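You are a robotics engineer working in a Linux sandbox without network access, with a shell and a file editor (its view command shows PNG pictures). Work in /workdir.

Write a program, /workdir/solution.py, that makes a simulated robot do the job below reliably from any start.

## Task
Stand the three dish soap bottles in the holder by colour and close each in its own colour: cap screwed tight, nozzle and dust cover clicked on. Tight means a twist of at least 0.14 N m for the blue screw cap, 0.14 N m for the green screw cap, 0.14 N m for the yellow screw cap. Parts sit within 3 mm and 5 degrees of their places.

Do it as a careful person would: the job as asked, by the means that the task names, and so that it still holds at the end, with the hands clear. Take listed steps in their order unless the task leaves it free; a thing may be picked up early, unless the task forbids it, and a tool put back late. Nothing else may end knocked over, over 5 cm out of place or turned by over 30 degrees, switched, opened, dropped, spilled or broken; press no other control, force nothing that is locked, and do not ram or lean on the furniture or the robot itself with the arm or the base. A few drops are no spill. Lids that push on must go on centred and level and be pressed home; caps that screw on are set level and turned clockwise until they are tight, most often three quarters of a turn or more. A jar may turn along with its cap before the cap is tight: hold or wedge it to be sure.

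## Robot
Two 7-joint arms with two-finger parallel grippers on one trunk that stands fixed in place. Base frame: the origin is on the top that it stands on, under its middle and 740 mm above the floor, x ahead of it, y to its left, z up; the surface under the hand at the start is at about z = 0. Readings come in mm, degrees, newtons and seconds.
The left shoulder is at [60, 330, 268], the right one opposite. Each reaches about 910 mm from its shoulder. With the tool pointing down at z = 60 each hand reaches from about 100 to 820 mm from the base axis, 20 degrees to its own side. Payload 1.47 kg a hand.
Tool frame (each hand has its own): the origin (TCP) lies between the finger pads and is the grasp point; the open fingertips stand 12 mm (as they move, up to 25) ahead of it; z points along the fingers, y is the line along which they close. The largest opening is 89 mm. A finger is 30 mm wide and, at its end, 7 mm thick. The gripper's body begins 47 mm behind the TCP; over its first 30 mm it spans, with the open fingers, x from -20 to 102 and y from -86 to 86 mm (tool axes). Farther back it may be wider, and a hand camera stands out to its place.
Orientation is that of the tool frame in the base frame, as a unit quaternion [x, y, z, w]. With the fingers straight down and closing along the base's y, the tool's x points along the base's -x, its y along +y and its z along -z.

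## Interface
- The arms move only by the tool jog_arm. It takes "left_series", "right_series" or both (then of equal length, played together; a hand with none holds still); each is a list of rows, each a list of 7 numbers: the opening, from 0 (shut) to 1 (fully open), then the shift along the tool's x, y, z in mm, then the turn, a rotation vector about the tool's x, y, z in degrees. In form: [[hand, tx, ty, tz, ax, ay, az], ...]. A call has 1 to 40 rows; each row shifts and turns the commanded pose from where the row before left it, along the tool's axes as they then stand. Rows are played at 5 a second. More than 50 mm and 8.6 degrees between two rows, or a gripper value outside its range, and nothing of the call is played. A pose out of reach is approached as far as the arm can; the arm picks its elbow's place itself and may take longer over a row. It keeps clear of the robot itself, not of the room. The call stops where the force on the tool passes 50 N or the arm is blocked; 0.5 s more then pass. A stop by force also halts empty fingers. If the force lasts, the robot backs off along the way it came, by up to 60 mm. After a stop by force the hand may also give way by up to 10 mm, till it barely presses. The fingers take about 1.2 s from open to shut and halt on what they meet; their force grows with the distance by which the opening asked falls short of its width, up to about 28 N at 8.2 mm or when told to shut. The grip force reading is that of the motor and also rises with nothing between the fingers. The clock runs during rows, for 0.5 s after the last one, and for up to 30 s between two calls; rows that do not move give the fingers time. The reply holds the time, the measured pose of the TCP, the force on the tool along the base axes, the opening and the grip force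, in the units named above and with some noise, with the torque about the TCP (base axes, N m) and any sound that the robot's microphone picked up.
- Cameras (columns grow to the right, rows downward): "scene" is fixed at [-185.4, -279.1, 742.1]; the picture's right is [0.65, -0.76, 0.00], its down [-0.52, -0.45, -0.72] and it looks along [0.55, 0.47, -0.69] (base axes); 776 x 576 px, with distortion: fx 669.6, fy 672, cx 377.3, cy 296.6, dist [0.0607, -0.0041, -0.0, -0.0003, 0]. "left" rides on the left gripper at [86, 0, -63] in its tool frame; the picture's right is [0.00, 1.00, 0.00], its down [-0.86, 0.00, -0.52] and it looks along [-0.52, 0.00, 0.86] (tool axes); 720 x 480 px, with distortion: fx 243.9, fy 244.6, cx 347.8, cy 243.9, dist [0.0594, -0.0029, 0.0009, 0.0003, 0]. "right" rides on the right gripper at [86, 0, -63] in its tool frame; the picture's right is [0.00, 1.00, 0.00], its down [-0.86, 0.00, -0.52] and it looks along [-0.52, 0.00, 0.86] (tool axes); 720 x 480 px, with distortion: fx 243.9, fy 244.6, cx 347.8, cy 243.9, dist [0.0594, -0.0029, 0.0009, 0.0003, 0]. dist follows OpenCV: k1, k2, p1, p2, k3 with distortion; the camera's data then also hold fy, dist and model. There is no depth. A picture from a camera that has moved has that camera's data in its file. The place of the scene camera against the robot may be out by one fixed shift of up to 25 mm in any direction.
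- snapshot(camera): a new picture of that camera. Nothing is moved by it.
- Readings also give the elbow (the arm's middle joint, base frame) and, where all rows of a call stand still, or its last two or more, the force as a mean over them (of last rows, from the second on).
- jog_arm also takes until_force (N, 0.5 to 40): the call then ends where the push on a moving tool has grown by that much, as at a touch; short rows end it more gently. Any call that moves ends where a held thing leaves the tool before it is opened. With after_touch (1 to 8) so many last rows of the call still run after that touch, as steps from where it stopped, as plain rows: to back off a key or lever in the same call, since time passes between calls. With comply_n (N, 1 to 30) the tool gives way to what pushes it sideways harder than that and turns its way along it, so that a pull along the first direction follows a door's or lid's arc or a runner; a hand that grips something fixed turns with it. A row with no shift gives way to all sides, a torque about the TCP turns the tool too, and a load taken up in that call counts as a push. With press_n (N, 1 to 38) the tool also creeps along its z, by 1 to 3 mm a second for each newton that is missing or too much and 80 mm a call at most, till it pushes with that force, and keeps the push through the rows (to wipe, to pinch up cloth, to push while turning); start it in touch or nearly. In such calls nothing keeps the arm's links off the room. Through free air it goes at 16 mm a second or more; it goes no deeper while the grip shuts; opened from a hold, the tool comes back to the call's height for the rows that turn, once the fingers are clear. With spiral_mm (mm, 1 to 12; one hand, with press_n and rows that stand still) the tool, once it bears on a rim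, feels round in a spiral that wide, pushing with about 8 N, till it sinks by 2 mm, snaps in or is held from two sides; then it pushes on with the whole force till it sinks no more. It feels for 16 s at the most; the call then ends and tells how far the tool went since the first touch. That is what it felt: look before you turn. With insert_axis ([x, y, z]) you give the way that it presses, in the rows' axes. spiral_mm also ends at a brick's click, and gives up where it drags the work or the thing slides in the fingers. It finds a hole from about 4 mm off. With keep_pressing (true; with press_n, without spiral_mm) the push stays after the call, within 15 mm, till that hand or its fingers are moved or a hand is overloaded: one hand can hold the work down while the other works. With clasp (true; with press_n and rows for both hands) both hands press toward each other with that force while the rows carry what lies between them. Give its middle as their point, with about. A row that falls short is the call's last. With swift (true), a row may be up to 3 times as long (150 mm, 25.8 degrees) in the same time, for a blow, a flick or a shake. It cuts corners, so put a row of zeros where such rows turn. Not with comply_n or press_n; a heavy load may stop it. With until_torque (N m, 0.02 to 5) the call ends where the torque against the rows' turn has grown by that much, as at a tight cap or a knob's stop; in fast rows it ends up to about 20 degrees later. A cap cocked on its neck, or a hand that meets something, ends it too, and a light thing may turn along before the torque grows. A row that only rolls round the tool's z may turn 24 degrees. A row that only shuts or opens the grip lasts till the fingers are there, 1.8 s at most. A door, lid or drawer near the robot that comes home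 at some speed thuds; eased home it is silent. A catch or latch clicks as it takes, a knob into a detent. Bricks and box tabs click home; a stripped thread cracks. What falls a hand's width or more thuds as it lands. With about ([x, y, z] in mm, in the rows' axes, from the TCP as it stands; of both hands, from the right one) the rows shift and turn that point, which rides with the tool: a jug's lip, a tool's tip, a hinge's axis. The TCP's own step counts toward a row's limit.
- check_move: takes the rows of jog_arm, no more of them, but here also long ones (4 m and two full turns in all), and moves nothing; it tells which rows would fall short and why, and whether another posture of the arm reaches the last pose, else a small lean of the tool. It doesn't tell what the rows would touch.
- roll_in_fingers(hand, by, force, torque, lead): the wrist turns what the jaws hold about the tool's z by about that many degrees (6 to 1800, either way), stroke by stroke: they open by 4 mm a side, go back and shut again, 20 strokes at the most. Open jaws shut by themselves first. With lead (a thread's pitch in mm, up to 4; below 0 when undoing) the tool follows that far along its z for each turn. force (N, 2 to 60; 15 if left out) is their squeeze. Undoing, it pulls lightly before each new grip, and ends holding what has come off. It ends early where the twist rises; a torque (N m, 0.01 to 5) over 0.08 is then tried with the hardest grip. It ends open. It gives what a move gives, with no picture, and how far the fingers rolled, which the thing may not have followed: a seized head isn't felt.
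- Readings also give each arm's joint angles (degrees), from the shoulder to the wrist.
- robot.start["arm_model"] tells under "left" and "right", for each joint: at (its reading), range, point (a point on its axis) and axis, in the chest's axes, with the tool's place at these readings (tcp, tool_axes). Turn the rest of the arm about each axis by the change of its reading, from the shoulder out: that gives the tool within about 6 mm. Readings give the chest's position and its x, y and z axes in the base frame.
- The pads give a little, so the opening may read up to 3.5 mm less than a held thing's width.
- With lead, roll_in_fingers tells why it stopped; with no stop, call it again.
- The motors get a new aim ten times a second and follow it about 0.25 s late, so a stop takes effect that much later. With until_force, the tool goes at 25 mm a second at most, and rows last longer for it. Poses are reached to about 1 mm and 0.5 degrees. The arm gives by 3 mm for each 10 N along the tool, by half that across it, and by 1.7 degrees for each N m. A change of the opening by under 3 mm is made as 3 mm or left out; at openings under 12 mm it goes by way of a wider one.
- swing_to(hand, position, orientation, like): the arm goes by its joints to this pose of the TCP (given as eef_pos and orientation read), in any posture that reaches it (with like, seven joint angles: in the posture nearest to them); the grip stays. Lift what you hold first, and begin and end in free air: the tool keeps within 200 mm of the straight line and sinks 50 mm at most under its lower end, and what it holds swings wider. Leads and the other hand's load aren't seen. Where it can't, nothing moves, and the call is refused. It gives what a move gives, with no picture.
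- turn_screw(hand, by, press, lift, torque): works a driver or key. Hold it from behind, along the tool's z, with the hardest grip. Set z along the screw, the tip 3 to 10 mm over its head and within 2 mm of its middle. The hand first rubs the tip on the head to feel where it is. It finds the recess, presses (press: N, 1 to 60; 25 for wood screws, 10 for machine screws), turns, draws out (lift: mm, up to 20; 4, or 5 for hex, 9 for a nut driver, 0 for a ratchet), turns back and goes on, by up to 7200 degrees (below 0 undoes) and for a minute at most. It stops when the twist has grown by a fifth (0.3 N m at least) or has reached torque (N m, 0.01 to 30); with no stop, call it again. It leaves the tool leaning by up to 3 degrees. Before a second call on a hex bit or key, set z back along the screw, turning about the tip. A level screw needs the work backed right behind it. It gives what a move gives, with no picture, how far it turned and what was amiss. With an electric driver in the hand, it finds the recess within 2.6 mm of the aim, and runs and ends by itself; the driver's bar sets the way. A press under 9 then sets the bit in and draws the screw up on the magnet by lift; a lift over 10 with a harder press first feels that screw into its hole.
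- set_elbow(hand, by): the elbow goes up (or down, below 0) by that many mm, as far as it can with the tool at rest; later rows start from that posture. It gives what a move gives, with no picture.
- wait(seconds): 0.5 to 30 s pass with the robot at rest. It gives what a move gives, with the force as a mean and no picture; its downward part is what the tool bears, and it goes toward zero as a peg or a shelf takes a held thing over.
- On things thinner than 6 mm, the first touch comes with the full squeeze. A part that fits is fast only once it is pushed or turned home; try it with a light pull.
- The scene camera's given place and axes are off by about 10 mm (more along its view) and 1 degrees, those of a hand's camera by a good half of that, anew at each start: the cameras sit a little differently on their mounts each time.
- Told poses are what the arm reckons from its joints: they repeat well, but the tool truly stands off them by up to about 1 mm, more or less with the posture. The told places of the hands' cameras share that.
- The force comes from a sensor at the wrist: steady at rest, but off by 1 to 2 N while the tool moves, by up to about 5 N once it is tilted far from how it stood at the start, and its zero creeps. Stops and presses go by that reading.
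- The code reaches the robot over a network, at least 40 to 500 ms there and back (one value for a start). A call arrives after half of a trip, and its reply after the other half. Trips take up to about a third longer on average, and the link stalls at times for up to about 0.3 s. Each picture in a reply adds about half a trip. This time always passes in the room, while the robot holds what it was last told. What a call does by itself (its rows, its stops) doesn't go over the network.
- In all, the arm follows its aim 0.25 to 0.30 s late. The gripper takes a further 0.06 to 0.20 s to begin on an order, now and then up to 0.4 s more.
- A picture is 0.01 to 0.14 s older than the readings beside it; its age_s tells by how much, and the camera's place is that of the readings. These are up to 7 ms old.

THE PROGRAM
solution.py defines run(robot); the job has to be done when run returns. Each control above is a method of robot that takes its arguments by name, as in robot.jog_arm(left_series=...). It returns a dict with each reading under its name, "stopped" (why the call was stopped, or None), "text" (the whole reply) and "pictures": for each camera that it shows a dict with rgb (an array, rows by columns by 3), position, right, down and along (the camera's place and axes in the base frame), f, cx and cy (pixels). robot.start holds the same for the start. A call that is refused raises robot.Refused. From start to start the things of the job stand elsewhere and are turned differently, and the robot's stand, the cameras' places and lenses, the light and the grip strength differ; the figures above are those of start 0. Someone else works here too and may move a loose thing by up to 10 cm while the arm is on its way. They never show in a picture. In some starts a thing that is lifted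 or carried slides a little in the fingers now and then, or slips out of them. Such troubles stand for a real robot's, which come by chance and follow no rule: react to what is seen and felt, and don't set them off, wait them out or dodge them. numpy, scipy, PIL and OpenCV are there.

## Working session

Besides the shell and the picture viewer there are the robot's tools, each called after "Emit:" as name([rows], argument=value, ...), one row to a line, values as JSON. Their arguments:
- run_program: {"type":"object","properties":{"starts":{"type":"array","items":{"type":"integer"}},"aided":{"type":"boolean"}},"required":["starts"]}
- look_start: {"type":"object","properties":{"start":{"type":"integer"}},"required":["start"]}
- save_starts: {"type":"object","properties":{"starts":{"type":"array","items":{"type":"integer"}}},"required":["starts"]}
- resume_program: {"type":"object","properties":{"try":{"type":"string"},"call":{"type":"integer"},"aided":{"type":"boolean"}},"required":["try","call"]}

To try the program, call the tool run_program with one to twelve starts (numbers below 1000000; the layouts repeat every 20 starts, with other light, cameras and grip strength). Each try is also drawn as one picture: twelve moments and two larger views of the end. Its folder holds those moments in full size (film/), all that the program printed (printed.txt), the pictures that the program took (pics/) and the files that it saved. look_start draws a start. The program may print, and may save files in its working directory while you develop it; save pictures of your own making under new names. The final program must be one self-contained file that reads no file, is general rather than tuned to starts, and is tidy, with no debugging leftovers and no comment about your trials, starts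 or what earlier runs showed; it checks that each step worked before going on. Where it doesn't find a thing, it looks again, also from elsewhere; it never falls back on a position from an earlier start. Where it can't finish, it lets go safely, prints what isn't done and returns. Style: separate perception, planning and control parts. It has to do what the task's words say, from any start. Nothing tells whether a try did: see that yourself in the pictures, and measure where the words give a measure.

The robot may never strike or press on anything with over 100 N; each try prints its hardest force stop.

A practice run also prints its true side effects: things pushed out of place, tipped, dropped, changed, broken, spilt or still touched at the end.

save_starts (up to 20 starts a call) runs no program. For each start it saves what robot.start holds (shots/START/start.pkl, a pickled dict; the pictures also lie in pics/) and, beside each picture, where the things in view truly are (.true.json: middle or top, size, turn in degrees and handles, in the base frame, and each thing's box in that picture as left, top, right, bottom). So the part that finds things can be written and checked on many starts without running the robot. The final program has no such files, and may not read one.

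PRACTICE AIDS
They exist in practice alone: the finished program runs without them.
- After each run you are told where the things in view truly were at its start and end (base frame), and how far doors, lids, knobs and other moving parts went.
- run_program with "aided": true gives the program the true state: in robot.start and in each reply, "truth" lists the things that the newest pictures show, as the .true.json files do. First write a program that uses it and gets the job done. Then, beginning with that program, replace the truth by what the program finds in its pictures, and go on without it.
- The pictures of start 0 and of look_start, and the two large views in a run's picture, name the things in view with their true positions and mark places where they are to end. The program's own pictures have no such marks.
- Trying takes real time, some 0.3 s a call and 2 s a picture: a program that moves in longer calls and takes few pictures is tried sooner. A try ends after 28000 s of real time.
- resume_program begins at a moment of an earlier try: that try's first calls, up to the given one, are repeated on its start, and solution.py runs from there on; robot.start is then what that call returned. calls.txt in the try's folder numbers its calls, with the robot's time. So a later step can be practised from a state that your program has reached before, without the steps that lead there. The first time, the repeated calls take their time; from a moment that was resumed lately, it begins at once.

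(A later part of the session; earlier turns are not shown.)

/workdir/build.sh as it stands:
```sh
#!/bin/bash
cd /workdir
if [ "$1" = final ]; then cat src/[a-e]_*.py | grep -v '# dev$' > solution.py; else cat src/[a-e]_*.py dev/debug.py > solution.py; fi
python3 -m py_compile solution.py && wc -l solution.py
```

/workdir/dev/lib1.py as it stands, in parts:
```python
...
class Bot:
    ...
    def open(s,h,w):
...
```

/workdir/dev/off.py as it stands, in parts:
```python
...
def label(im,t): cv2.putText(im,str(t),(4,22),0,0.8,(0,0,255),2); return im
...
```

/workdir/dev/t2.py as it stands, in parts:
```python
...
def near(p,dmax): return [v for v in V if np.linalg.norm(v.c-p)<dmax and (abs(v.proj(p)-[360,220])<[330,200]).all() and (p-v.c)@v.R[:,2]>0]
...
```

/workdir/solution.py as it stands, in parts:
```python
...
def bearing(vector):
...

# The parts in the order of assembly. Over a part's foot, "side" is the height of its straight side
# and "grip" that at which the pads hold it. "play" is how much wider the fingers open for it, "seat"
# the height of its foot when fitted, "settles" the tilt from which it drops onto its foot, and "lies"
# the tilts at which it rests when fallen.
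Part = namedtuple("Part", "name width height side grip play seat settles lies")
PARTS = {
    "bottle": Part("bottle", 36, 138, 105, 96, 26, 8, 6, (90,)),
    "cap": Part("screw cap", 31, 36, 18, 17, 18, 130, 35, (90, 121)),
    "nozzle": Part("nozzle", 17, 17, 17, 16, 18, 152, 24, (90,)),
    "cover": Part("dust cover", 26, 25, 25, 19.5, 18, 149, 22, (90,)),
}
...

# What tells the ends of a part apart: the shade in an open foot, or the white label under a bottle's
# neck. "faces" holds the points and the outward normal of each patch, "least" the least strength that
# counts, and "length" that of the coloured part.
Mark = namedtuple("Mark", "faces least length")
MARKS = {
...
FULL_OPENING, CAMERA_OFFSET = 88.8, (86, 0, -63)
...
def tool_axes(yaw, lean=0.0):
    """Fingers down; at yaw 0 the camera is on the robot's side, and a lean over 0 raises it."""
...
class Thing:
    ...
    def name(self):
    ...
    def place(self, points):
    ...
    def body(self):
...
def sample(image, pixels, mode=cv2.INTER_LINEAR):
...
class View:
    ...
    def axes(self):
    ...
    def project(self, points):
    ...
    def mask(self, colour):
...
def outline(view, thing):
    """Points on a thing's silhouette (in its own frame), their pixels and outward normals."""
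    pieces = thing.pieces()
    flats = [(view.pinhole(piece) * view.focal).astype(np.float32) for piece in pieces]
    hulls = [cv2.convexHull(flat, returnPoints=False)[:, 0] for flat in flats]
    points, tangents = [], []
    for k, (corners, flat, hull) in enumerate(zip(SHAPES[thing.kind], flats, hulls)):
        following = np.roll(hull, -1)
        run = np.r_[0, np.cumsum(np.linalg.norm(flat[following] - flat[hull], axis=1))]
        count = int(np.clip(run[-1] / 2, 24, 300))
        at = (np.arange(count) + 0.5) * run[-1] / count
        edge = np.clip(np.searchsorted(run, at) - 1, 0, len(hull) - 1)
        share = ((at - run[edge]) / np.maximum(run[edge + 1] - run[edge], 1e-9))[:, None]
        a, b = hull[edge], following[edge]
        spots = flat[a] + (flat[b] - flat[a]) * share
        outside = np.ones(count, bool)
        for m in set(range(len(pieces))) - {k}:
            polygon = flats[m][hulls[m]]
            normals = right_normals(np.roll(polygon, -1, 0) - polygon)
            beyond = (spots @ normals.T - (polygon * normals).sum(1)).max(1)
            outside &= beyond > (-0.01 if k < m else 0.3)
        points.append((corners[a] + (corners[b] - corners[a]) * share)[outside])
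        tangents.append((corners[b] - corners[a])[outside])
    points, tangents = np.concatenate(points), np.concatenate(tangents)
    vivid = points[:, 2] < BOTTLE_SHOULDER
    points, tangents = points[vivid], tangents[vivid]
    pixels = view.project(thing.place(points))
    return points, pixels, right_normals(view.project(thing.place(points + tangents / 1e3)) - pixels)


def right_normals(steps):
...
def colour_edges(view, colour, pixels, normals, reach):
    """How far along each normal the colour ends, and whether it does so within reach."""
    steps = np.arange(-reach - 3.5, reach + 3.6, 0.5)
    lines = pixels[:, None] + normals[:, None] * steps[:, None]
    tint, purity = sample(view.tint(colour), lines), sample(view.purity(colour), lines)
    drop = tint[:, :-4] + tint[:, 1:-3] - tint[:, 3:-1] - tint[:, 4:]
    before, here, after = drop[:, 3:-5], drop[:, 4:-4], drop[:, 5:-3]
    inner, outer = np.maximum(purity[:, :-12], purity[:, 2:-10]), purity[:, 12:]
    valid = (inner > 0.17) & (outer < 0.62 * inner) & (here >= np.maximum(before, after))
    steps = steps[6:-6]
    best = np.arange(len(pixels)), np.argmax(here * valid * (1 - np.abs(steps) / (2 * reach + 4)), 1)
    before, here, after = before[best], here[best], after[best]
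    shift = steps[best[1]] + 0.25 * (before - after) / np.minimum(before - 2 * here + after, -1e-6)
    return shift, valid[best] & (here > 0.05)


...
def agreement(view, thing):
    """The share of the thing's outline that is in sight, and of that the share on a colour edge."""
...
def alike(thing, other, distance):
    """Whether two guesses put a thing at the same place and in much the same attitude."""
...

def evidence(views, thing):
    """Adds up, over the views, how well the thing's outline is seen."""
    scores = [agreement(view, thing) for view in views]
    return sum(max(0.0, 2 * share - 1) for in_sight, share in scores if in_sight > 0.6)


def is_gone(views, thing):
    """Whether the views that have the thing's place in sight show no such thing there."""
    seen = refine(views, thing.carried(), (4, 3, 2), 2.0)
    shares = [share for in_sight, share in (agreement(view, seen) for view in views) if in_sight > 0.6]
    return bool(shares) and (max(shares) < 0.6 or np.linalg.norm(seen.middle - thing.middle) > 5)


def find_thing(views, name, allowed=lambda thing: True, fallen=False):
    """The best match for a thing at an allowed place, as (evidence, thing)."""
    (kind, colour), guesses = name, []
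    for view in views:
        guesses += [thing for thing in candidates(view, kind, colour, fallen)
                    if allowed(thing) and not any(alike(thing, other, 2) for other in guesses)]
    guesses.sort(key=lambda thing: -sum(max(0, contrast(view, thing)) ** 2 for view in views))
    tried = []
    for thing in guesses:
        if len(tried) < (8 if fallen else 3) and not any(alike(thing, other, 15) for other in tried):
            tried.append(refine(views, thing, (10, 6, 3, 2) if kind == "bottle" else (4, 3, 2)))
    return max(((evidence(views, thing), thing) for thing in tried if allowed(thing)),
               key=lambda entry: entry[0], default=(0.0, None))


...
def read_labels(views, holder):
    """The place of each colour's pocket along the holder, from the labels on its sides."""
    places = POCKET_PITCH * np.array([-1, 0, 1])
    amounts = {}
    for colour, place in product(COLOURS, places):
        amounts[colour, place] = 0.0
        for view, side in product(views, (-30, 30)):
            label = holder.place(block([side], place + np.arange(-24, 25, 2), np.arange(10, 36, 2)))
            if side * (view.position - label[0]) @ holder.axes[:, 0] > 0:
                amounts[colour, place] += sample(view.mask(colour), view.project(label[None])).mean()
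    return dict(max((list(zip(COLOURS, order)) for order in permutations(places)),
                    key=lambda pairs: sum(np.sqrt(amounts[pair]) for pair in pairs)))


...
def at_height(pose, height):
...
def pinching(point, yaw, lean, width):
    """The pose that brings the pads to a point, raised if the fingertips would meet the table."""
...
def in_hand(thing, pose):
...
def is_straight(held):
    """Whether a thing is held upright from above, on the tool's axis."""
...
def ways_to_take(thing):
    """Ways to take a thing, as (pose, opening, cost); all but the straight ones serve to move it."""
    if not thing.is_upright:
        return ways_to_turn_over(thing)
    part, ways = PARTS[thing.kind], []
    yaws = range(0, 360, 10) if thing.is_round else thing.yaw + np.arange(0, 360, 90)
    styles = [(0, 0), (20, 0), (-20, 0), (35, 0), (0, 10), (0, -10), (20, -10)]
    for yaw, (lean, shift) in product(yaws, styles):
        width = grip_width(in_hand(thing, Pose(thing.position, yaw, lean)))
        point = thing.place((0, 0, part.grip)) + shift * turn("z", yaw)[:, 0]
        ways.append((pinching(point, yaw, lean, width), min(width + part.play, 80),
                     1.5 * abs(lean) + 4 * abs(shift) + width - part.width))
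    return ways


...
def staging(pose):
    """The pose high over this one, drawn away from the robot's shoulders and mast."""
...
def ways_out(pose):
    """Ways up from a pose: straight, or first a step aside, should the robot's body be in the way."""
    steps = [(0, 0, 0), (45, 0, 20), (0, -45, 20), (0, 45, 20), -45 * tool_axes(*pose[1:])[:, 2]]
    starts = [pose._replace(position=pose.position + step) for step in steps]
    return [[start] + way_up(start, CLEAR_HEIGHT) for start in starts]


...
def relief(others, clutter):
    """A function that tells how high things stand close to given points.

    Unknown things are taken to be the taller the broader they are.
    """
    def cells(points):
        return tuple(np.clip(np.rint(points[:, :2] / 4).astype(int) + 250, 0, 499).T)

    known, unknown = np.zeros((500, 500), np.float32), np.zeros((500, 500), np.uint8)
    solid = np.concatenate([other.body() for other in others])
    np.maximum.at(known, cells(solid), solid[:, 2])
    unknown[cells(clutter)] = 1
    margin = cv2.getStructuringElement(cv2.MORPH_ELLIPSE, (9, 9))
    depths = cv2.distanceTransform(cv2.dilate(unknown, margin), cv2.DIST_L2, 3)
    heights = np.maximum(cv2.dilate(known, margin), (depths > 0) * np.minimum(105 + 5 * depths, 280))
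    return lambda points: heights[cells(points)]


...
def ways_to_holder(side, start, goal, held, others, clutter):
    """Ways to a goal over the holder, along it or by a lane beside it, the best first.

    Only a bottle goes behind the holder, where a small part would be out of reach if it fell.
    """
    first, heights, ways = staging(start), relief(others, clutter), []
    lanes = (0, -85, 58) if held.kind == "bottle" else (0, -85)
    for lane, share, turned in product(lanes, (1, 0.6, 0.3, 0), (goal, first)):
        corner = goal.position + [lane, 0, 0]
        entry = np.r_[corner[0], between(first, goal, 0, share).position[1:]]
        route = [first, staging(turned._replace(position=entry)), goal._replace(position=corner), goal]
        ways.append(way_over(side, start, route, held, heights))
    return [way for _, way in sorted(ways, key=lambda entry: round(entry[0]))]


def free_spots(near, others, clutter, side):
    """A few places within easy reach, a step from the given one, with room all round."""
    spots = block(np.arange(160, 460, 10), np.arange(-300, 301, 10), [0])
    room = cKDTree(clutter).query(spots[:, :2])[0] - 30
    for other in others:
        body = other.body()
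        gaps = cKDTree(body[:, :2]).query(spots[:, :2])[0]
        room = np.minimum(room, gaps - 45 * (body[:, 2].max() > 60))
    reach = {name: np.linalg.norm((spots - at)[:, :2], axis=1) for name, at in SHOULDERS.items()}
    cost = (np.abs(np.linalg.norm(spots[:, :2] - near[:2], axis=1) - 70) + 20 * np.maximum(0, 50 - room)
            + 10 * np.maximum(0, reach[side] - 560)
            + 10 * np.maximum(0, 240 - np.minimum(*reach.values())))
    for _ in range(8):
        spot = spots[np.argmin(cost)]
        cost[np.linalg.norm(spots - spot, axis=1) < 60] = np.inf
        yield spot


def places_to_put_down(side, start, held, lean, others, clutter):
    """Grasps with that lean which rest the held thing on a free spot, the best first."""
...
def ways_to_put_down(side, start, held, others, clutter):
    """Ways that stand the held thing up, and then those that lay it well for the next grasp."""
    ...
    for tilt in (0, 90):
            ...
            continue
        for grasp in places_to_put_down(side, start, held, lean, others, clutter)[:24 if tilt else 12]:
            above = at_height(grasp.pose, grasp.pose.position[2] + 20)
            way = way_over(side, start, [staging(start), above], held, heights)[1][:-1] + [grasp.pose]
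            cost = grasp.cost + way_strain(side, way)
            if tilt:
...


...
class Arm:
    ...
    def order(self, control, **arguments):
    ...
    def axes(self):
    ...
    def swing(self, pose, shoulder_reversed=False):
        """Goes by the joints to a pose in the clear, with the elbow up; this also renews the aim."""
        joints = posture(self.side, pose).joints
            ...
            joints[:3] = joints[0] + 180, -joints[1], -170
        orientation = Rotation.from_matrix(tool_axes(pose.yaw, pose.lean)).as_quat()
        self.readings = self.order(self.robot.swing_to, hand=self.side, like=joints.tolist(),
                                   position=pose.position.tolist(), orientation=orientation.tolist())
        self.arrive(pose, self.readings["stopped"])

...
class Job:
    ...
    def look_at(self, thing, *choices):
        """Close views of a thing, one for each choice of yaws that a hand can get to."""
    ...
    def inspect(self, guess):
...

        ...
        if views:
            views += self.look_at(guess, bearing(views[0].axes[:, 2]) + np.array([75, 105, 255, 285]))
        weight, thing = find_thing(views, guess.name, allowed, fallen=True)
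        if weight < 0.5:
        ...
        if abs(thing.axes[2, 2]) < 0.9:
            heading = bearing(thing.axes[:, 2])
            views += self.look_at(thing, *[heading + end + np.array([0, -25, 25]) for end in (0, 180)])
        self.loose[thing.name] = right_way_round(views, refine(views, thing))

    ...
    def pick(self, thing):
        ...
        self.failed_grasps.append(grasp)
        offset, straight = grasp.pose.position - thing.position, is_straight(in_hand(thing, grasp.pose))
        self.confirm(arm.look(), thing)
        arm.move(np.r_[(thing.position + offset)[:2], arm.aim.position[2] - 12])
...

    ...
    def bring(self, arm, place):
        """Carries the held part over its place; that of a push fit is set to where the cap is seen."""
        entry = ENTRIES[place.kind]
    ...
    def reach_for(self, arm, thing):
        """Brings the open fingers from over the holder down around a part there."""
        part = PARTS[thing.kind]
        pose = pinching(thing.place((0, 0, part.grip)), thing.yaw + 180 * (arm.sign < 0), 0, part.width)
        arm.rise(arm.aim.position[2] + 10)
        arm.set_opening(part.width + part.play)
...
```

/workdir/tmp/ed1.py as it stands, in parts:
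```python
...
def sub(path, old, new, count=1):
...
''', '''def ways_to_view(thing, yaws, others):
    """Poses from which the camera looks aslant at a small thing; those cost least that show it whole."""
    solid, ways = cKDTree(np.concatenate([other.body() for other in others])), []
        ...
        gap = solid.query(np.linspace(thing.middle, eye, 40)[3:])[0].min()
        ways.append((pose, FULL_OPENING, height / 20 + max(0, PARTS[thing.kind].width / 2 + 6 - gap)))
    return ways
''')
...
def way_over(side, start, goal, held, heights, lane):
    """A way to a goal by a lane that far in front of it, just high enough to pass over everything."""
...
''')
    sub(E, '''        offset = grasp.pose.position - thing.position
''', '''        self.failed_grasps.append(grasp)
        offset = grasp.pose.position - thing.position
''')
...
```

```bash
cd /workdir && cat > tmp/ed13.py <<'EOF'
from ed1 import *
sub(A, '''# The parts in the order of assembly. Over a part's foot, "side" is the height of its straight side
# and "grip" that at which the pads hold it. "play" is how much wider the fingers open for it, "seat"
# the height of its foot when fitted, "settles" the tilt from which it drops onto its foot, and "lies"
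# the tilts at which it rests when fallen.
''', '''# The parts in the order of assembly. Over a part's foot, "side" is the height of its straight side
# and "grip" that at which the pads hold it. "play" is how much wider the fingers open for it,
# "seat" the height of its foot when fitted, "settles" the tilt from which it drops onto its foot,
# and "lies" the tilts at which it rests when fallen.
''')
sub(A, '''# What tells the ends of a part apart: the shade in an open foot, or the white label under a bottle's
# neck. "faces" holds the points and the outward normal of each patch, "least" the least strength that
# counts, and "length" that of the coloured part.
''', '''# What tells the ends of a part apart: the shade in an open foot, or the white label under a
# bottle's neck. "faces" holds the points and the outward normal of each patch, "least" the least
# strength that counts, and "length" that of the coloured part.
''')
sub(B, '''    return points, pixels, right_normals(view.project(thing.place(points + tangents / 1e3)) - pixels)
''', '''    ahead = view.project(thing.place(points + tangents / 1e3))
    return points, pixels, right_normals(ahead - pixels)
''')
sub(B, '''    best = np.arange(len(pixels)), np.argmax(here * valid * (1 - np.abs(steps) / (2 * reach + 4)), 1)
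''', '''    nearness = 1 - np.abs(steps) / (2 * reach + 4)
    best = np.arange(len(pixels)), np.argmax(here * valid * nearness, 1)
''')
sub(B, '''def evidence(views, thing):
    """Adds up, over the views, how well the thing's outline is seen."""
    scores = [agreement(view, thing) for view in views]
    return sum(max(0.0, 2 * share - 1) for in_sight, share in scores if in_sight > 0.6)
''', '''def shares_seen(views, thing):
    """How much of the thing's outline lies on a colour edge, in each view that has it in sight."""
    scores = [agreement(view, thing) for view in views]
    return [share for in_sight, share in scores if in_sight > 0.6]


def evidence(views, thing):
    return sum(max(0.0, 2 * share - 1) for share in shares_seen(views, thing))
''')
sub(B, '''    shares = [share for in_sight, share in (agreement(view, seen) for view in views) if in_sight > 0.6]
''', '''    shares = shares_seen(views, seen)
''')
sub(B, '''    tried = []
    for thing in guesses:
        if len(tried) < (8 if fallen else 3) and not any(alike(thing, other, 15) for other in tried):
''', '''    tried, limit = [], 8 if fallen else 3
    for thing in guesses:
        if len(tried) < limit and not any(alike(thing, other, 15) for other in tried):
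''')
sub(B, '''                amounts[colour, place] += sample(view.mask(colour), view.project(label[None])).mean()
''', '''                pixels = view.project(label[None])
                amounts[colour, place] += sample(view.mask(colour), pixels).mean()
''')
sub(C, '''"""Ways to take a thing, as (pose, opening, cost); all but the straight ones serve to move it."""''',
       '''"""Ways to take a thing, as (pose, opening, cost); only the straight ones serve to fit it."""''')
sub(C, '''"""Poses from which the camera looks aslant at a small thing; those cost least that show it whole."""''',
       '''"""Poses that look aslant at a small thing; those cost least that show it whole."""''')
sub(C, '''        ways.append((pose, FULL_OPENING, height / 20 + max(0, PARTS[thing.kind].width / 2 + 6 - gap)))
''', '''        hidden = max(0, PARTS[thing.kind].width / 2 + 6 - gap)
        ways.append((pose, FULL_OPENING, height / 20 + hidden))
''')
sub(C, '''"""Ways up from a pose: straight, or first a step aside, should the robot's body be in the way."""''',
       '''"""Ways up from a pose: straight, or first a step aside, round the robot's own body."""''')
sub(C, '''    heights = np.maximum(cv2.dilate(known, margin), (depths > 0) * np.minimum(105 + 5 * depths, 280))
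''', '''    assumed = (depths > 0) * np.minimum(105 + 5 * depths, 280)
    heights = np.maximum(cv2.dilate(known, margin), assumed)
''')
sub(C, '''        route = [first, staging(turned._replace(position=entry)), goal._replace(position=corner), goal]
''', '''        route = [first, staging(turned._replace(position=entry)), goal._replace(position=corner),
                 goal]
''')
sub(C, '''    cost = (np.abs(np.linalg.norm(spots[:, :2] - near[:2], axis=1) - 70) + 20 * np.maximum(0, 50 - room)
            + 10 * np.maximum(0, reach[side] - 560)
''', '''    cost = (np.abs(np.linalg.norm(spots[:, :2] - near[:2], axis=1) - 70)
            + 20 * np.maximum(0, 50 - room) + 10 * np.maximum(0, reach[side] - 560)
''')
sub(C, '''        for grasp in places_to_put_down(side, start, held, lean, others, clutter)[:24 if tilt else 12]:
            above = at_height(grasp.pose, grasp.pose.position[2] + 20)
            way = way_over(side, start, [staging(start), above], held, heights)[1][:-1] + [grasp.pose]
''', '''        grasps = places_to_put_down(side, start, held, lean, others, clutter)
        for grasp in grasps[:24 if tilt else 12]:
            route = [staging(start), at_height(grasp.pose, grasp.pose.position[2] + 20)]
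            way = way_over(side, start, route, held, heights)[1][:-1] + [grasp.pose]
''')
sub(D, '''"""Goes by the joints to a pose in the clear, with the elbow up; this also renews the aim."""''',
       '''"""Goes by the joints to a pose in the clear, elbow up; this also renews the aim."""''')
sub(D, '''        orientation = Rotation.from_matrix(tool_axes(pose.yaw, pose.lean)).as_quat()
        self.readings = self.order(self.robot.swing_to, hand=self.side, like=joints.tolist(),
                                   position=pose.position.tolist(), orientation=orientation.tolist())
''', '''        orientation = Rotation.from_matrix(tool_axes(pose.yaw, pose.lean)).as_quat().tolist()
        self.readings = self.order(self.robot.swing_to, hand=self.side, like=joints.tolist(),
                                   position=pose.position.tolist(), orientation=orientation)
''')
sub(E, '''            views += self.look_at(guess, bearing(views[0].axes[:, 2]) + np.array([75, 105, 255, 285]))
''', '''            crosswise = bearing(views[0].axes[:, 2]) + np.array([75, 105, 255, 285])
            views += self.look_at(guess, crosswise)
''')
sub(E, '''            heading = bearing(thing.axes[:, 2])
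            views += self.look_at(thing, *[heading + end + np.array([0, -25, 25]) for end in (0, 180)])
''', '''            lengthwise = bearing(thing.axes[:, 2]) + np.array([0, -25, 25])
            views += self.look_at(thing, lengthwise, lengthwise + 180)
''')
sub(E, '''        offset, straight = grasp.pose.position - thing.position, is_straight(in_hand(thing, grasp.pose))
''', '''        offset = grasp.pose.position - thing.position
        straight = is_straight(in_hand(thing, grasp.pose))
''')
sub(E, '''"""Carries the held part over its place; that of a push fit is set to where the cap is seen."""''',
       '''"""Carries the held part over its place; a push fit's place is where the cap is seen."""''')
sub(E, '''        part = PARTS[thing.kind]
        pose = pinching(thing.place((0, 0, part.grip)), thing.yaw + 180 * (arm.sign < 0), 0, part.width)
''', '''        part, yaw = PARTS[thing.kind], thing.yaw + 180 * (arm.sign < 0)
        pose = pinching(thing.place((0, 0, part.grip)), yaw, 0, part.width)
''')
EOF
PYTHONPATH=tmp python3 tmp/ed13.py && ./build.sh final && awk 'length > 100 {print FNR": "$0}' solution.py; cat > tmp/unused.py <<'EOF'
import ast,re,collections
s=open('/workdir/solution.py').read(); t=ast.parse(s)
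words=collections.Counter(re.findall(r'[A-Za-z_]\w*',s))
for n in ast.walk(t):
    if isinstance(n,(ast.FunctionDef,ast.ClassDef)) and words[n.name]<2 and not n.name.startswith('__'): print('unused def',n.name)
    if isinstance(n,ast.alias) and words[n.asname or n.name]<2: print('unused import',n.name)
    if isinstance(n,ast.FunctionDef):
        st={x.id for x in ast.walk(n) if isinstance(x,ast.Name) and isinstance(x.ctx,ast.Store)}|{a.arg for a in n.args.args}
        ld={x.id for x in ast.walk(n) if isinstance(x,ast.Name) and isinstance(x.ctx,ast.Load)}
        u=st-ld-{'_','self'}
        if u: print(n.name,'unused',u)
for n in t.body:
    if isinstance(n,ast.Assign):
        for x in ast.walk(n):
            if isinstance(x,ast.Name) and isinstance(x.ctx,ast.Store) and words[x.id]<2: print('unused global',x.id)
import builtins
defined={x.id for x in ast.walk(t) if isinstance(x,ast.Name) and isinstance(x.ctx,ast.Store)}|{n.name for n in ast.walk(t) if isinstance(n,(ast.FunctionDef,ast.ClassDef))}|{a.arg for a in ast.walk(t) if isinstance(a,ast.arg)}|{(n.asname or n.name) for n in ast.walk(t) if isinstance(n,ast.alias)}|set(dir(builtins))|{n.name for n in ast.walk(t) if isinstance(n,ast.ExceptHandler)}
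print('undefined',{x.id for x in ast.walk(t) if isinstance(x,ast.Name)}-defined)
EOF
python3 tmp/unused.py; grep -n "dev\|log(" solution.py
```

```text
1660 solution.py
undefined set()
612:    red, green, blue = cv2.split(cv2.GaussianBlur(np.log(view.balanced + 0.02), (0, 0), 1.0))
```

Emit:
run_program(starts=[40,41,42,43], aided=false)

```text
start 40: the program ran to its end; ended at 1084 s after 458 calls; force stops 0; side effects: none; picture: runs/038_start40/film.png
truly, at the start (base frame, mm): blue dish soap bottle middle [261.0, -121.0, 69.0], turned -115.0 degrees; green dish soap bottle middle [413.0, 267.0, 69.0], turned 55.0 degrees; yellow dish soap bottle middle [382.0, 373.0, 69.0], turned -43.0 degrees; blue screw cap middle [311.0, 326.0, 18.0], turned -68.0 degrees; blue nozzle middle [165.0, -101.0, 9.0], turned 86.0 degrees; blue dust cover middle [155.0, 150.0, 13.0], turned -84.0 degrees; green screw cap middle [431.0, -169.0, 18.0], turned -109.0 degrees; green nozzle middle [90.0, 109.0, 9.0], turned 19.0 degrees; green dust cover middle [226.0, 80.0, 13.0], turned 13.0 degrees; yellow screw cap middle [313.0, 198.0, 18.0], turned -101.0 degrees; yellow nozzle middle [289.0, -46.0, 9.0], turned -115.0 degrees; yellow dust cover middle [253.0, 180.0, 13.0], turned -158.0 degrees; leaflet middle [617.0, 144.0, 133.0], turned -86.0 degrees; pump barrel middle [410.0, -285.0, 42.0], turned -90.0 degrees; ball cage middle [320.0, -285.0, 9.0], turned -90.0 degrees; gasket middle [387.0, -375.0, 19.0], turned -90.0 degrees
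truly, at the end (base frame, mm): blue dish soap bottle middle [390.0, 135.0, 77.0], turned -89.0 degrees; green dish soap bottle middle [390.0, 50.0, 77.0], turned 91.0 degrees; yellow dish soap bottle middle [390.0, -35.0, 77.0], turned 90.0 degrees; blue screw cap middle [390.0, 135.0, 148.0], turned 33.0 degrees; blue dust cover middle [390.0, 135.0, 161.0], turned -48.0 degrees; green screw cap middle [390.0, 50.0, 148.0], turned 126.0 degrees; green nozzle middle [390.0, 50.0, 161.0], turned 50.0 degrees; green dust cover middle [390.0, 50.0, 161.0], turned 53.0 degrees; yellow screw cap middle [390.0, -35.0, 148.0], turned 9.0 degrees; yellow dust cover middle [390.0, -35.0, 161.0], turned -114.0 degrees; piston middle [410.0, -610.0, 38.0], turned -90.0 degrees; leaflet middle [619.0, -540.0, 133.0], turned -90.0 degrees; gasket middle [387.0, -375.0, 19.0], turned -90.0 degrees; valve ball middle [325.0, -375.0, 19.0], turned -90.0 degrees
green bottle: it doesn't sit right
yellow bottle: it doesn't sit right
yellow bottle: it has shifted
All three bottles are closed.

start 41: the program ran to its end; ended at 1070 s after 441 calls; force stops 0; side effects: none; picture: runs/038_start41/film.png
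truly, at the start (base frame, mm): blue dish soap bottle middle [330.0, -245.0, 69.0], turned -89.0 degrees; green dish soap bottle middle [382.0, 242.0, 69.0], turned -156.0 degrees; yellow dish soap bottle middle [417.0, 341.0, 69.0], turned -161.0 degrees; blue screw cap middle [207.0, 314.0, 18.0], turned 151.0 degrees; blue nozzle middle [249.0, -75.0, 9.0], turned -99.0 degrees; blue dust cover middle [241.0, 122.0, 13.0], turned -144.0 degrees; green screw cap middle [400.0, -181.0, 18.0], turned 3.0 degrees; green nozzle middle [126.0, 31.0, 9.0], turned -171.0 degrees; green dust cover middle [264.0, -12.0, 13.0], turned -174.0 degrees; yellow screw cap middle [309.0, 212.0, 18.0], turned -69.0 degrees; yellow nozzle middle [235.0, -133.0, 9.0], turned -176.0 degrees; yellow dust cover middle [234.0, 246.0, 13.0], turned 158.0 degrees; leaflet middle [553.0, -37.0, 133.0], turned -89.0 degrees; pump barrel middle [360.0, -335.0, 42.0], turned -90.0 degrees; ball cage middle [270.0, -335.0, 9.0], turned -90.0 degrees; gasket middle [337.0, -425.0, 19.0], turned -90.0 degrees
truly, at the end (base frame, mm): blue dish soap bottle middle [340.0, 85.0, 77.0], turned -89.0 degrees; green dish soap bottle middle [340.0, 0.0, 77.0], turned 91.0 degrees; yellow dish soap bottle middle [340.0, -84.0, 77.0], turned 90.0 degrees; blue screw cap middle [340.0, 85.0, 148.0], turned -78.0 degrees; blue nozzle middle [340.0, 85.0, 161.0], turned -40.0 degrees; blue dust cover middle [340.0, 85.0, 161.0], turned -154.0 degrees; green screw cap middle [340.0, 0.0, 148.0], turned 94.0 degrees; green dust cover middle [340.0, 0.0, 161.0], turned -80.0 degrees; yellow screw cap middle [340.0, -84.0, 148.0], turned 64.0 degrees; yellow dust cover middle [340.0, -84.0, 161.0],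 turned -135.0 degrees; leaflet middle [569.0, -590.0, 133.0], turned -90.0 degrees; piston middle [360.0, -660.0, 38.0], turned -90.0 degrees; gasket middle [337.0, -425.0, 19.0], turned -90.0 degrees; valve ball middle [275.0, -425.0, 19.0], turned -90.0 degrees; pump barrel middle [360.0, -335.0, 42.0], turned -90.0 degrees
blue nozzle: it isn't where it was
blue nozzle: it has slid in the fingers
yellow dust cover: it has slid in the fingers
All three bottles are closed.

start 42: the program ran to its end; ended at 983 s after 394 calls; force stops 0; side effects: none; picture: runs/038_start42/film.png
truly, at the start (base frame, mm): blue dish soap bottle middle [349.0, -120.0, 69.0], turned 119.0 degrees; green dish soap bottle middle [344.0, 210.0, 69.0], turned -45.0 degrees; yellow dish soap bottle middle [292.0, 295.0, 69.0], turned -130.0 degrees; blue screw cap middle [190.0, 354.0, 18.0], turned -93.0 degrees; blue nozzle middle [72.0, -123.0, 9.0], turned -18.0 degrees; blue dust cover middle [181.0, 141.0, 13.0], turned -128.0 degrees; green screw cap middle [173.0, -46.0, 18.0], turned -105.0 degrees; green nozzle middle [100.0, 123.0, 9.0], turned -1.0 degrees; green dust cover middle [121.0, 49.0, 13.0], turned -8.0 degrees; yellow screw cap middle [184.0, 201.0, 18.0], turned -33.0 degrees; yellow nozzle middle [163.0, 30.0, 9.0], turned 3.0 degrees; yellow dust cover middle [34.0, 180.0, 13.0], turned -173.0 degrees; leaflet middle [506.0, 67.0, 133.0], turned -87.0 degrees; pump barrel middle [310.0, -285.0, 42.0], turned -90.0 degrees; ball cage middle [220.0, -285.0, 9.0], turned -90.0 degrees; gasket middle [287.0, -375.0, 19.0], turned -90.0 degrees
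truly, at the end (base frame, mm): blue dish soap bottle middle [290.0, 135.0, 77.0], turned 90.0 degrees; green dish soap bottle middle [290.0, 50.0, 77.0], turned 91.0 degrees; yellow dish soap bottle middle [290.0, -35.0, 77.0], turned -89.0 degrees; blue screw cap middle [290.0, 135.0, 148.0], turned -13.0 degrees; blue dust cover middle [290.0, 135.0, 161.0], turned -93.0 degrees; green screw cap middle [290.0, 50.0, 148.0], turned 36.0 degrees; green dust cover middle [290.0, 50.0, 161.0], turned -118.0 degrees; yellow screw cap middle [290.0, -35.0, 148.0], turned -50.0 degrees; yellow nozzle middle [290.0, -35.0, 161.0], turned -36.0 degrees; yellow dust cover middle [290.0, -35.0, 161.0], turned 146.0 degrees; leaflet middle [519.0, -540.0, 133.0], turned -90.0 degrees; piston middle [310.0, -610.0, 38.0], turned -90.0 degrees; gasket middle [287.0, -375.0, 19.0], turned -90.0 degrees
blue nozzle: it isn't where it was
All three bottles are closed.

start 43: the program ran to its end; ended at 866 s after 348 calls; force stops 0; side effects: none; picture: runs/038_start43/film.png
truly, at the start (base frame, mm): blue dish soap bottle middle [391.0, -188.0, 69.0], turned 40.0 degrees; green dish soap bottle middle [429.0, 157.0, 69.0], turned 101.0 degrees; yellow dish soap bottle middle [389.0, 251.0, 69.0], turned 170.0 degrees; blue screw cap middle [364.0, 326.0, 18.0], turned -153.0 degrees; blue nozzle middle [235.0, -265.0, 9.0], turned -166.0 degrees; blue dust cover middle [156.0, -17.0, 13.0], turned -150.0 degrees; green screw cap middle [263.0, -133.0, 18.0], turned -92.0 degrees; green nozzle middle [262.0, 230.0, 9.0], turned -56.0 degrees; green dust cover middle [257.0, 78.0, 13.0], turned -49.0 degrees; yellow screw cap middle [283.0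, 168.0, 18.0], turned -113.0 degrees; yellow nozzle middle [265.0, -10.0, 9.0], turned -90.0 degrees; yellow dust cover middle [328.0, 227.0, 13.0], turned -170.0 degrees; leaflet middle [573.0, 40.0, 133.0], turned -91.0 degrees; pump barrel middle [360.0, -335.0, 42.0], turned -90.0 degrees; ball cage middle [270.0, -335.0, 9.0], turned -90.0 degrees; gasket middle [337.0, -425.0, 19.0], turned -90.0 degrees
truly, at the end (base frame, mm): green dish soap bottle middle [340.0, 0.0, 77.0], turned 91.0 degrees; yellow dish soap bottle middle [340.0, -85.0, 77.0], turned -90.0 degrees; blue screw cap middle [340.0, 85.0, 148.0], turned 48.0 degrees; blue dust cover middle [340.0, 85.0, 161.0], turned -47.0 degrees; green dust cover middle [340.0, 0.0, 161.0], turned -138.0 degrees; yellow screw cap middle [340.0, -85.0, 148.0], turned -133.0 degrees; yellow nozzle middle [340.0, -85.0, 161.0], turned 180.0 degrees; yellow dust cover middle [340.0, -85.0, 161.0], turned 135.0 degrees; leaflet middle [569.0, -590.0, 133.0], turned -90.0 degrees; piston middle [360.0, -660.0, 38.0], turned -90.0 degrees; gasket middle [337.0, -425.0, 19.0], turned -90.0 degrees; valve ball middle [275.0, -425.0, 19.0], turned -90.0 degrees; pump barrel middle [360.0, -335.0, 42.0], turned -90.0 degrees
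green bottle: it isn't where it was
All three bottles are closed.
```

```bash
cd /workdir && cp solution.py final_v1.py && ls runs/038_start40 && head -c 1500 runs/038_start40/calls.txt && wc runs/038_start40/calls.txt && ls runs/038_start40/pics | head -80 | tr '\n' ' '
```

```text
calls.txt
film
film.png
pics
printed.txt
solution.py
1 2.0 s swing_to
2 3.9 s swing_to
3 4.0 s check_move
4 5.4 s jog_arm
5 9.4 s swing_to
6 9.6 s snapshot
7 11.3 s swing_to
8 11.4 s snapshot
9 16.1 s swing_to
10 16.4 s snapshot
11 18.6 s jog_arm
12 18.8 s snapshot
13 22.0 s jog_arm
14 22.2 s snapshot
15 24.0 s jog_arm
16 24.1 s snapshot
17 27.7 s jog_arm
18 27.9 s snapshot
19 31.1 s jog_arm
20 31.2 s snapshot
21 32.1 s check_move
22 33.9 s jog_arm
23 37.9 s swing_to
24 42.1 s swing_to
25 44.4 s swing_to
26 44.5 s snapshot
27 46.2 s swing_to
28 46.4 s snapshot
29 51.0 s swing_to
30 51.2 s snapshot
31 53.7 s jog_arm
32 53.8 s snapshot
33 57.0 s jog_arm
34 57.2 s snapshot
35 59.0 s jog_arm
36 59.2 s snapshot
37 62.8 s jog_arm
38 62.9 s snapshot
39 66.2 s jog_arm
40 66.3 s snapshot
41 96.5 s check_move
42 98.2 s jog_arm
43 102.0 s swing_to
44 102.2 s check_move
45 104.0 s jog_arm
46 104.1 s snapshot
47 105.4 s jog_arm
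48 109.1 s jog_arm
49 109.3 s snapshot
50 111.1 s jog_arm
51 112.1 s check_move
52 120.9 s jog_arm
53 123.6 s jog_arm
54 124.7 s jog_arm
55 128.0 s jog_arm
56 129.5 s jog_arm
57 130.8 s jog_arm
58 132.8 s jog_arm
59 133.9 s jog_arm
60 136.9 s jog_arm
61 138.0 s check_move
62 139.7 s jog_arm
63 142.4 s swing_to
64 144.6 s swing_to
65 148.8 s swing_to
66 151.1 s swing_to
67 151.3 s check_move
68 153.0 s jog_arm
69 153.1 s snapshot
70 154.4 s jog_arm
71 158.1 s jog_arm
72 158.3 s snapshot
73 160.3 s jog_arm
74 161.0 s check_move
75 168.5 s jog_arm
76 169.6 s jog_arm
77 172.9 s jog_arm
78 174.4 s jog_arm
79 175.8 s jog_a 458 1832 9382 runs/038_start40/calls.txt
000_left.json 000_left.png 000_right.json 000_right.png 000_scene.json 000_scene.png 007_left.json 007_left.png 010_left.json 010_left.png 012_left.json 012_left.png 015_left.json 015_left.png 018_left.json 018_left.png 020_left.json 020_left.png 023_left.json 023_left.png 025_left.json 025_left.png 033_right.json 033_right.png 035_right.json 035_right.png 038_right.json 038_right.png 040_right.json 040_right.png 043_right.json 043_right.png 045_right.json 045_right.png 048_right.json 048_right.png 050_right.json 050_right.png 058_right.json 058_right.png 062_right.json 062_right.png 087_left.json 087_left.png 090_left.json 090_left.png 119_left.json 119_left.png 122_left.json 122_left.png 124_left.json 124_left.png 126_left.json 126_left.png 129_left.json 129_left.png 131_left.json 131_left.png 139_right.json 139_right.png 146_right.json 146_right.png 152_right.json 152_right.png 155_right.json 155_right.png 177_left.json 177_left.png 180_left.json 180_left.png 209_left.json 209_left.png 211_left.json 211_left.png 213_left.json 213_left.png 216_left.json 216_left.png 218_left.json 218_left.png 
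```

View /workdir/runs/038_start40/film.png

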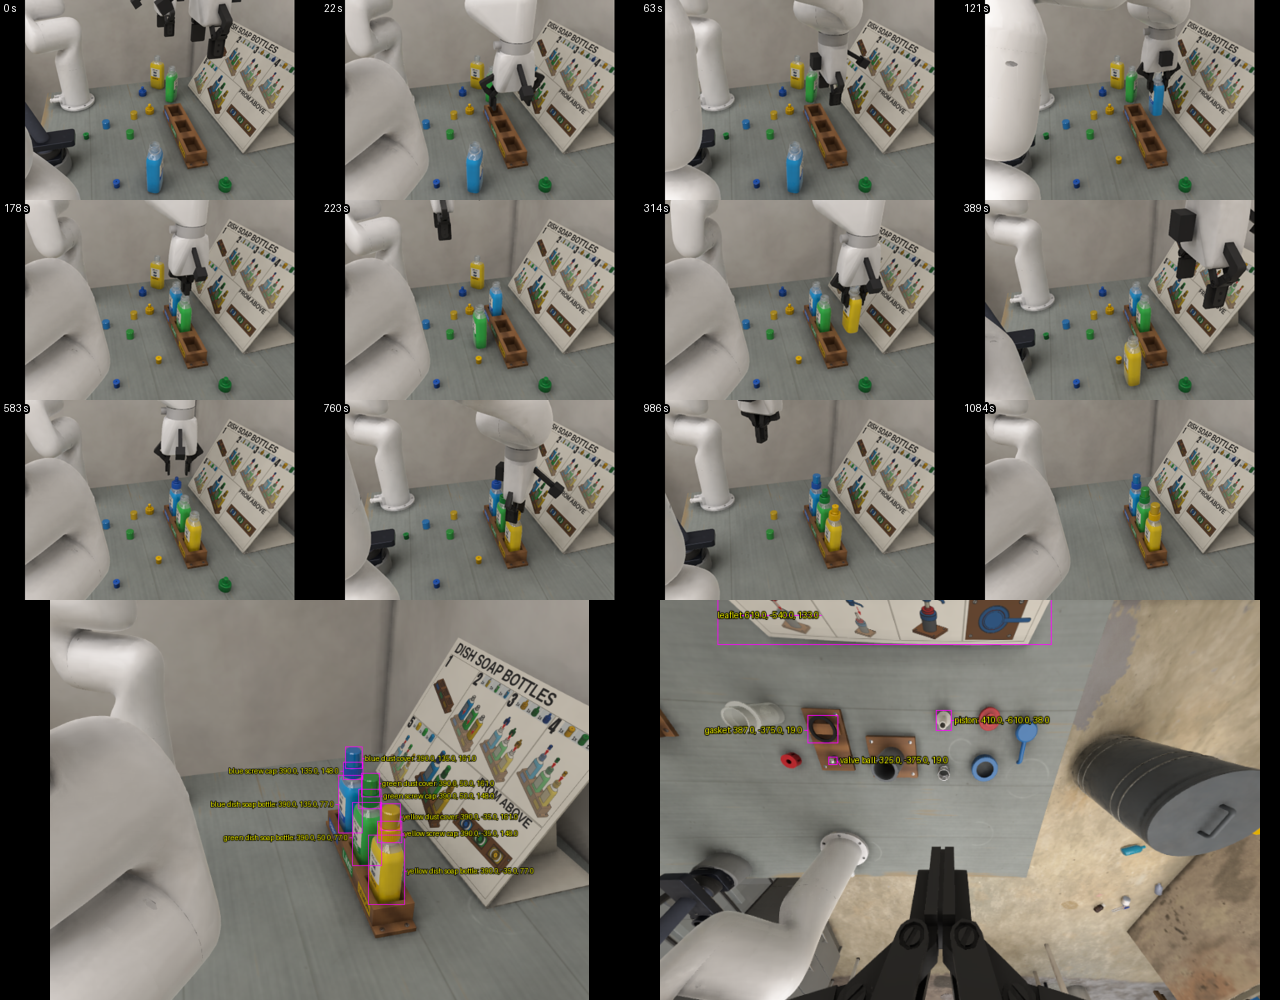

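```bash
cd /workdir && ./build.sh
```

```text
1743 solution.py
```

Emit:
run_program(starts=[40,41], aided=true)

```text
start 40: the program ran to its end; ended at 948 s after 377 calls; force stops 0; side effects: none; picture: runs/039_start40/film.png
truly, at the start (base frame, mm): blue dish soap bottle middle [261.0, -121.0, 69.0], turned -115.0 degrees; green dish soap bottle middle [413.0, 267.0, 69.0], turned 55.0 degrees; yellow dish soap bottle middle [382.0, 373.0, 69.0], turned -43.0 degrees; blue screw cap middle [311.0, 326.0, 18.0], turned -68.0 degrees; blue nozzle middle [165.0, -101.0, 9.0], turned 86.0 degrees; blue dust cover middle [155.0, 150.0, 13.0], turned -84.0 degrees; green screw cap middle [431.0, -169.0, 18.0], turned -109.0 degrees; green nozzle middle [90.0, 109.0, 9.0], turned 19.0 degrees; green dust cover middle [226.0, 80.0, 13.0], turned 13.0 degrees; yellow screw cap middle [313.0, 198.0, 18.0], turned -101.0 degrees; yellow nozzle middle [289.0, -46.0, 9.0], turned -115.0 degrees; yellow dust cover middle [253.0, 180.0, 13.0], turned -158.0 degrees; leaflet middle [617.0, 144.0, 133.0], turned -86.0 degrees; pump barrel middle [410.0, -285.0, 42.0], turned -90.0 degrees; ball cage middle [320.0, -285.0, 9.0], turned -90.0 degrees; gasket middle [387.0, -375.0, 19.0], turned -90.0 degrees
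truly, at the end (base frame, mm): blue dish soap bottle middle [390.0, 135.0, 77.0], turned -89.0 degrees; green dish soap bottle middle [390.0, 50.0, 77.0], turned 90.0 degrees; yellow dish soap bottle middle [390.0, -35.0, 77.0], turned -90.0 degrees; blue screw cap middle [390.0, 135.0, 148.0], turned 33.0 degrees; blue nozzle middle [165.0, -101.0, 9.0], turned 86.0 degrees; blue dust cover middle [155.0, 150.0, 13.0], turned -84.0 degrees; green screw cap middle [390.0, 50.0, 148.0], turned 125.0 degrees; green nozzle middle [390.0, 50.0, 161.0], turned 49.0 degrees; green dust cover middle [390.0, 51.0, 161.0], turned 46.0 degrees; yellow screw cap middle [390.0, -35.0, 148.0], turned 12.0 degrees; yellow dust cover middle [390.0, -35.0, 161.0], turned -63.0 degrees; piston middle [410.0, -610.0, 38.0], turned -90.0 degrees; leaflet middle [619.0, -540.0, 133.0], turned -90.0 degrees; gasket middle [387.0, -375.0, 19.0], turned -90.0 degrees; valve ball middle [325.0, -375.0, 19.0], turned -90.0 degrees
yellow bottle: it isn't where it was
yellow bottle: it doesn't sit right
blue screw cap: it doesn't go home
yellow dust cover: it isn't where it was
Not done: blue screw cap, blue nozzle, blue dust cover

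start 41: the program ran to its end; ended at 1713 s after 751 calls; force stops 0; side effects: none; picture: runs/039_start41/film.png
truly, at the start (base frame, mm): blue dish soap bottle middle [330.0, -245.0, 69.0], turned -89.0 degrees; green dish soap bottle middle [382.0, 242.0, 69.0], turned -156.0 degrees; yellow dish soap bottle middle [417.0, 341.0, 69.0], turned -161.0 degrees; blue screw cap middle [207.0, 314.0, 18.0], turned 151.0 degrees; blue nozzle middle [249.0, -75.0, 9.0], turned -99.0 degrees; blue dust cover middle [241.0, 122.0, 13.0], turned -144.0 degrees; green screw cap middle [400.0, -181.0, 18.0], turned 3.0 degrees; green nozzle middle [126.0, 31.0, 9.0], turned -171.0 degrees; green dust cover middle [264.0, -12.0, 13.0], turned -174.0 degrees; yellow screw cap middle [309.0, 212.0, 18.0], turned -69.0 degrees; yellow nozzle middle [235.0, -133.0, 9.0], turned -176.0 degrees; yellow dust cover middle [234.0, 246.0, 13.0], turned 158.0 degrees; leaflet middle [553.0, -37.0, 133.0], turned -89.0 degrees; pump barrel middle [360.0, -335.0, 42.0], turned -90.0 degrees; ball cage middle [270.0, -335.0, 9.0], turned -90.0 degrees; gasket middle [337.0, -425.0, 19.0], turned -90.0 degrees
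truly, at the end (base frame, mm): blue dish soap bottle middle [340.0, 85.0, 77.0], turned -91.0 degrees; green dish soap bottle middle [340.0, 0.0, 77.0], turned 89.0 degrees; yellow dish soap bottle middle [340.0, -85.0, 77.0], turned 89.0 degrees; blue screw cap middle [340.0, 85.0, 148.0], turned -77.0 degrees; blue nozzle middle [340.0, 85.0, 161.0], turned -125.0 degrees; blue dust cover middle [340.0, 85.0, 161.0], turned 165.0 degrees; green screw cap middle [340.0, 0.0, 148.0], turned 93.0 degrees; green nozzle middle [340.0, 0.0, 161.0], turned -53.0 degrees; green dust cover middle [340.0, 0.0, 161.0], turned 97.0 degrees; yellow screw cap middle [340.0, -85.0, 148.0], turned 147.0 degrees; yellow nozzle middle [340.0, -85.0, 161.0], turned -116.0 degrees; yellow dust cover middle [340.0, -85.0, 161.0], turned -162.0 degrees; leaflet middle [569.0, -590.0, 133.0], turned -90.0 degrees; piston middle [360.0, -660.0, 38.0], turned -90.0 degrees; gasket middle [337.0, -425.0, 19.0], turned -90.0 degrees; valve ball middle [275.0, -425.0, 19.0], turned -90.0 degrees
yellow screw cap: it slipped out of the fingers
yellow screw cap: it slipped out of the fingers
yellow screw cap: the grip missed it
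yellow screw cap: the grip missed it
blue nozzle: it has slid in the fingers
yellow nozzle: it has slid in the fingers
All three bottles are closed.
```

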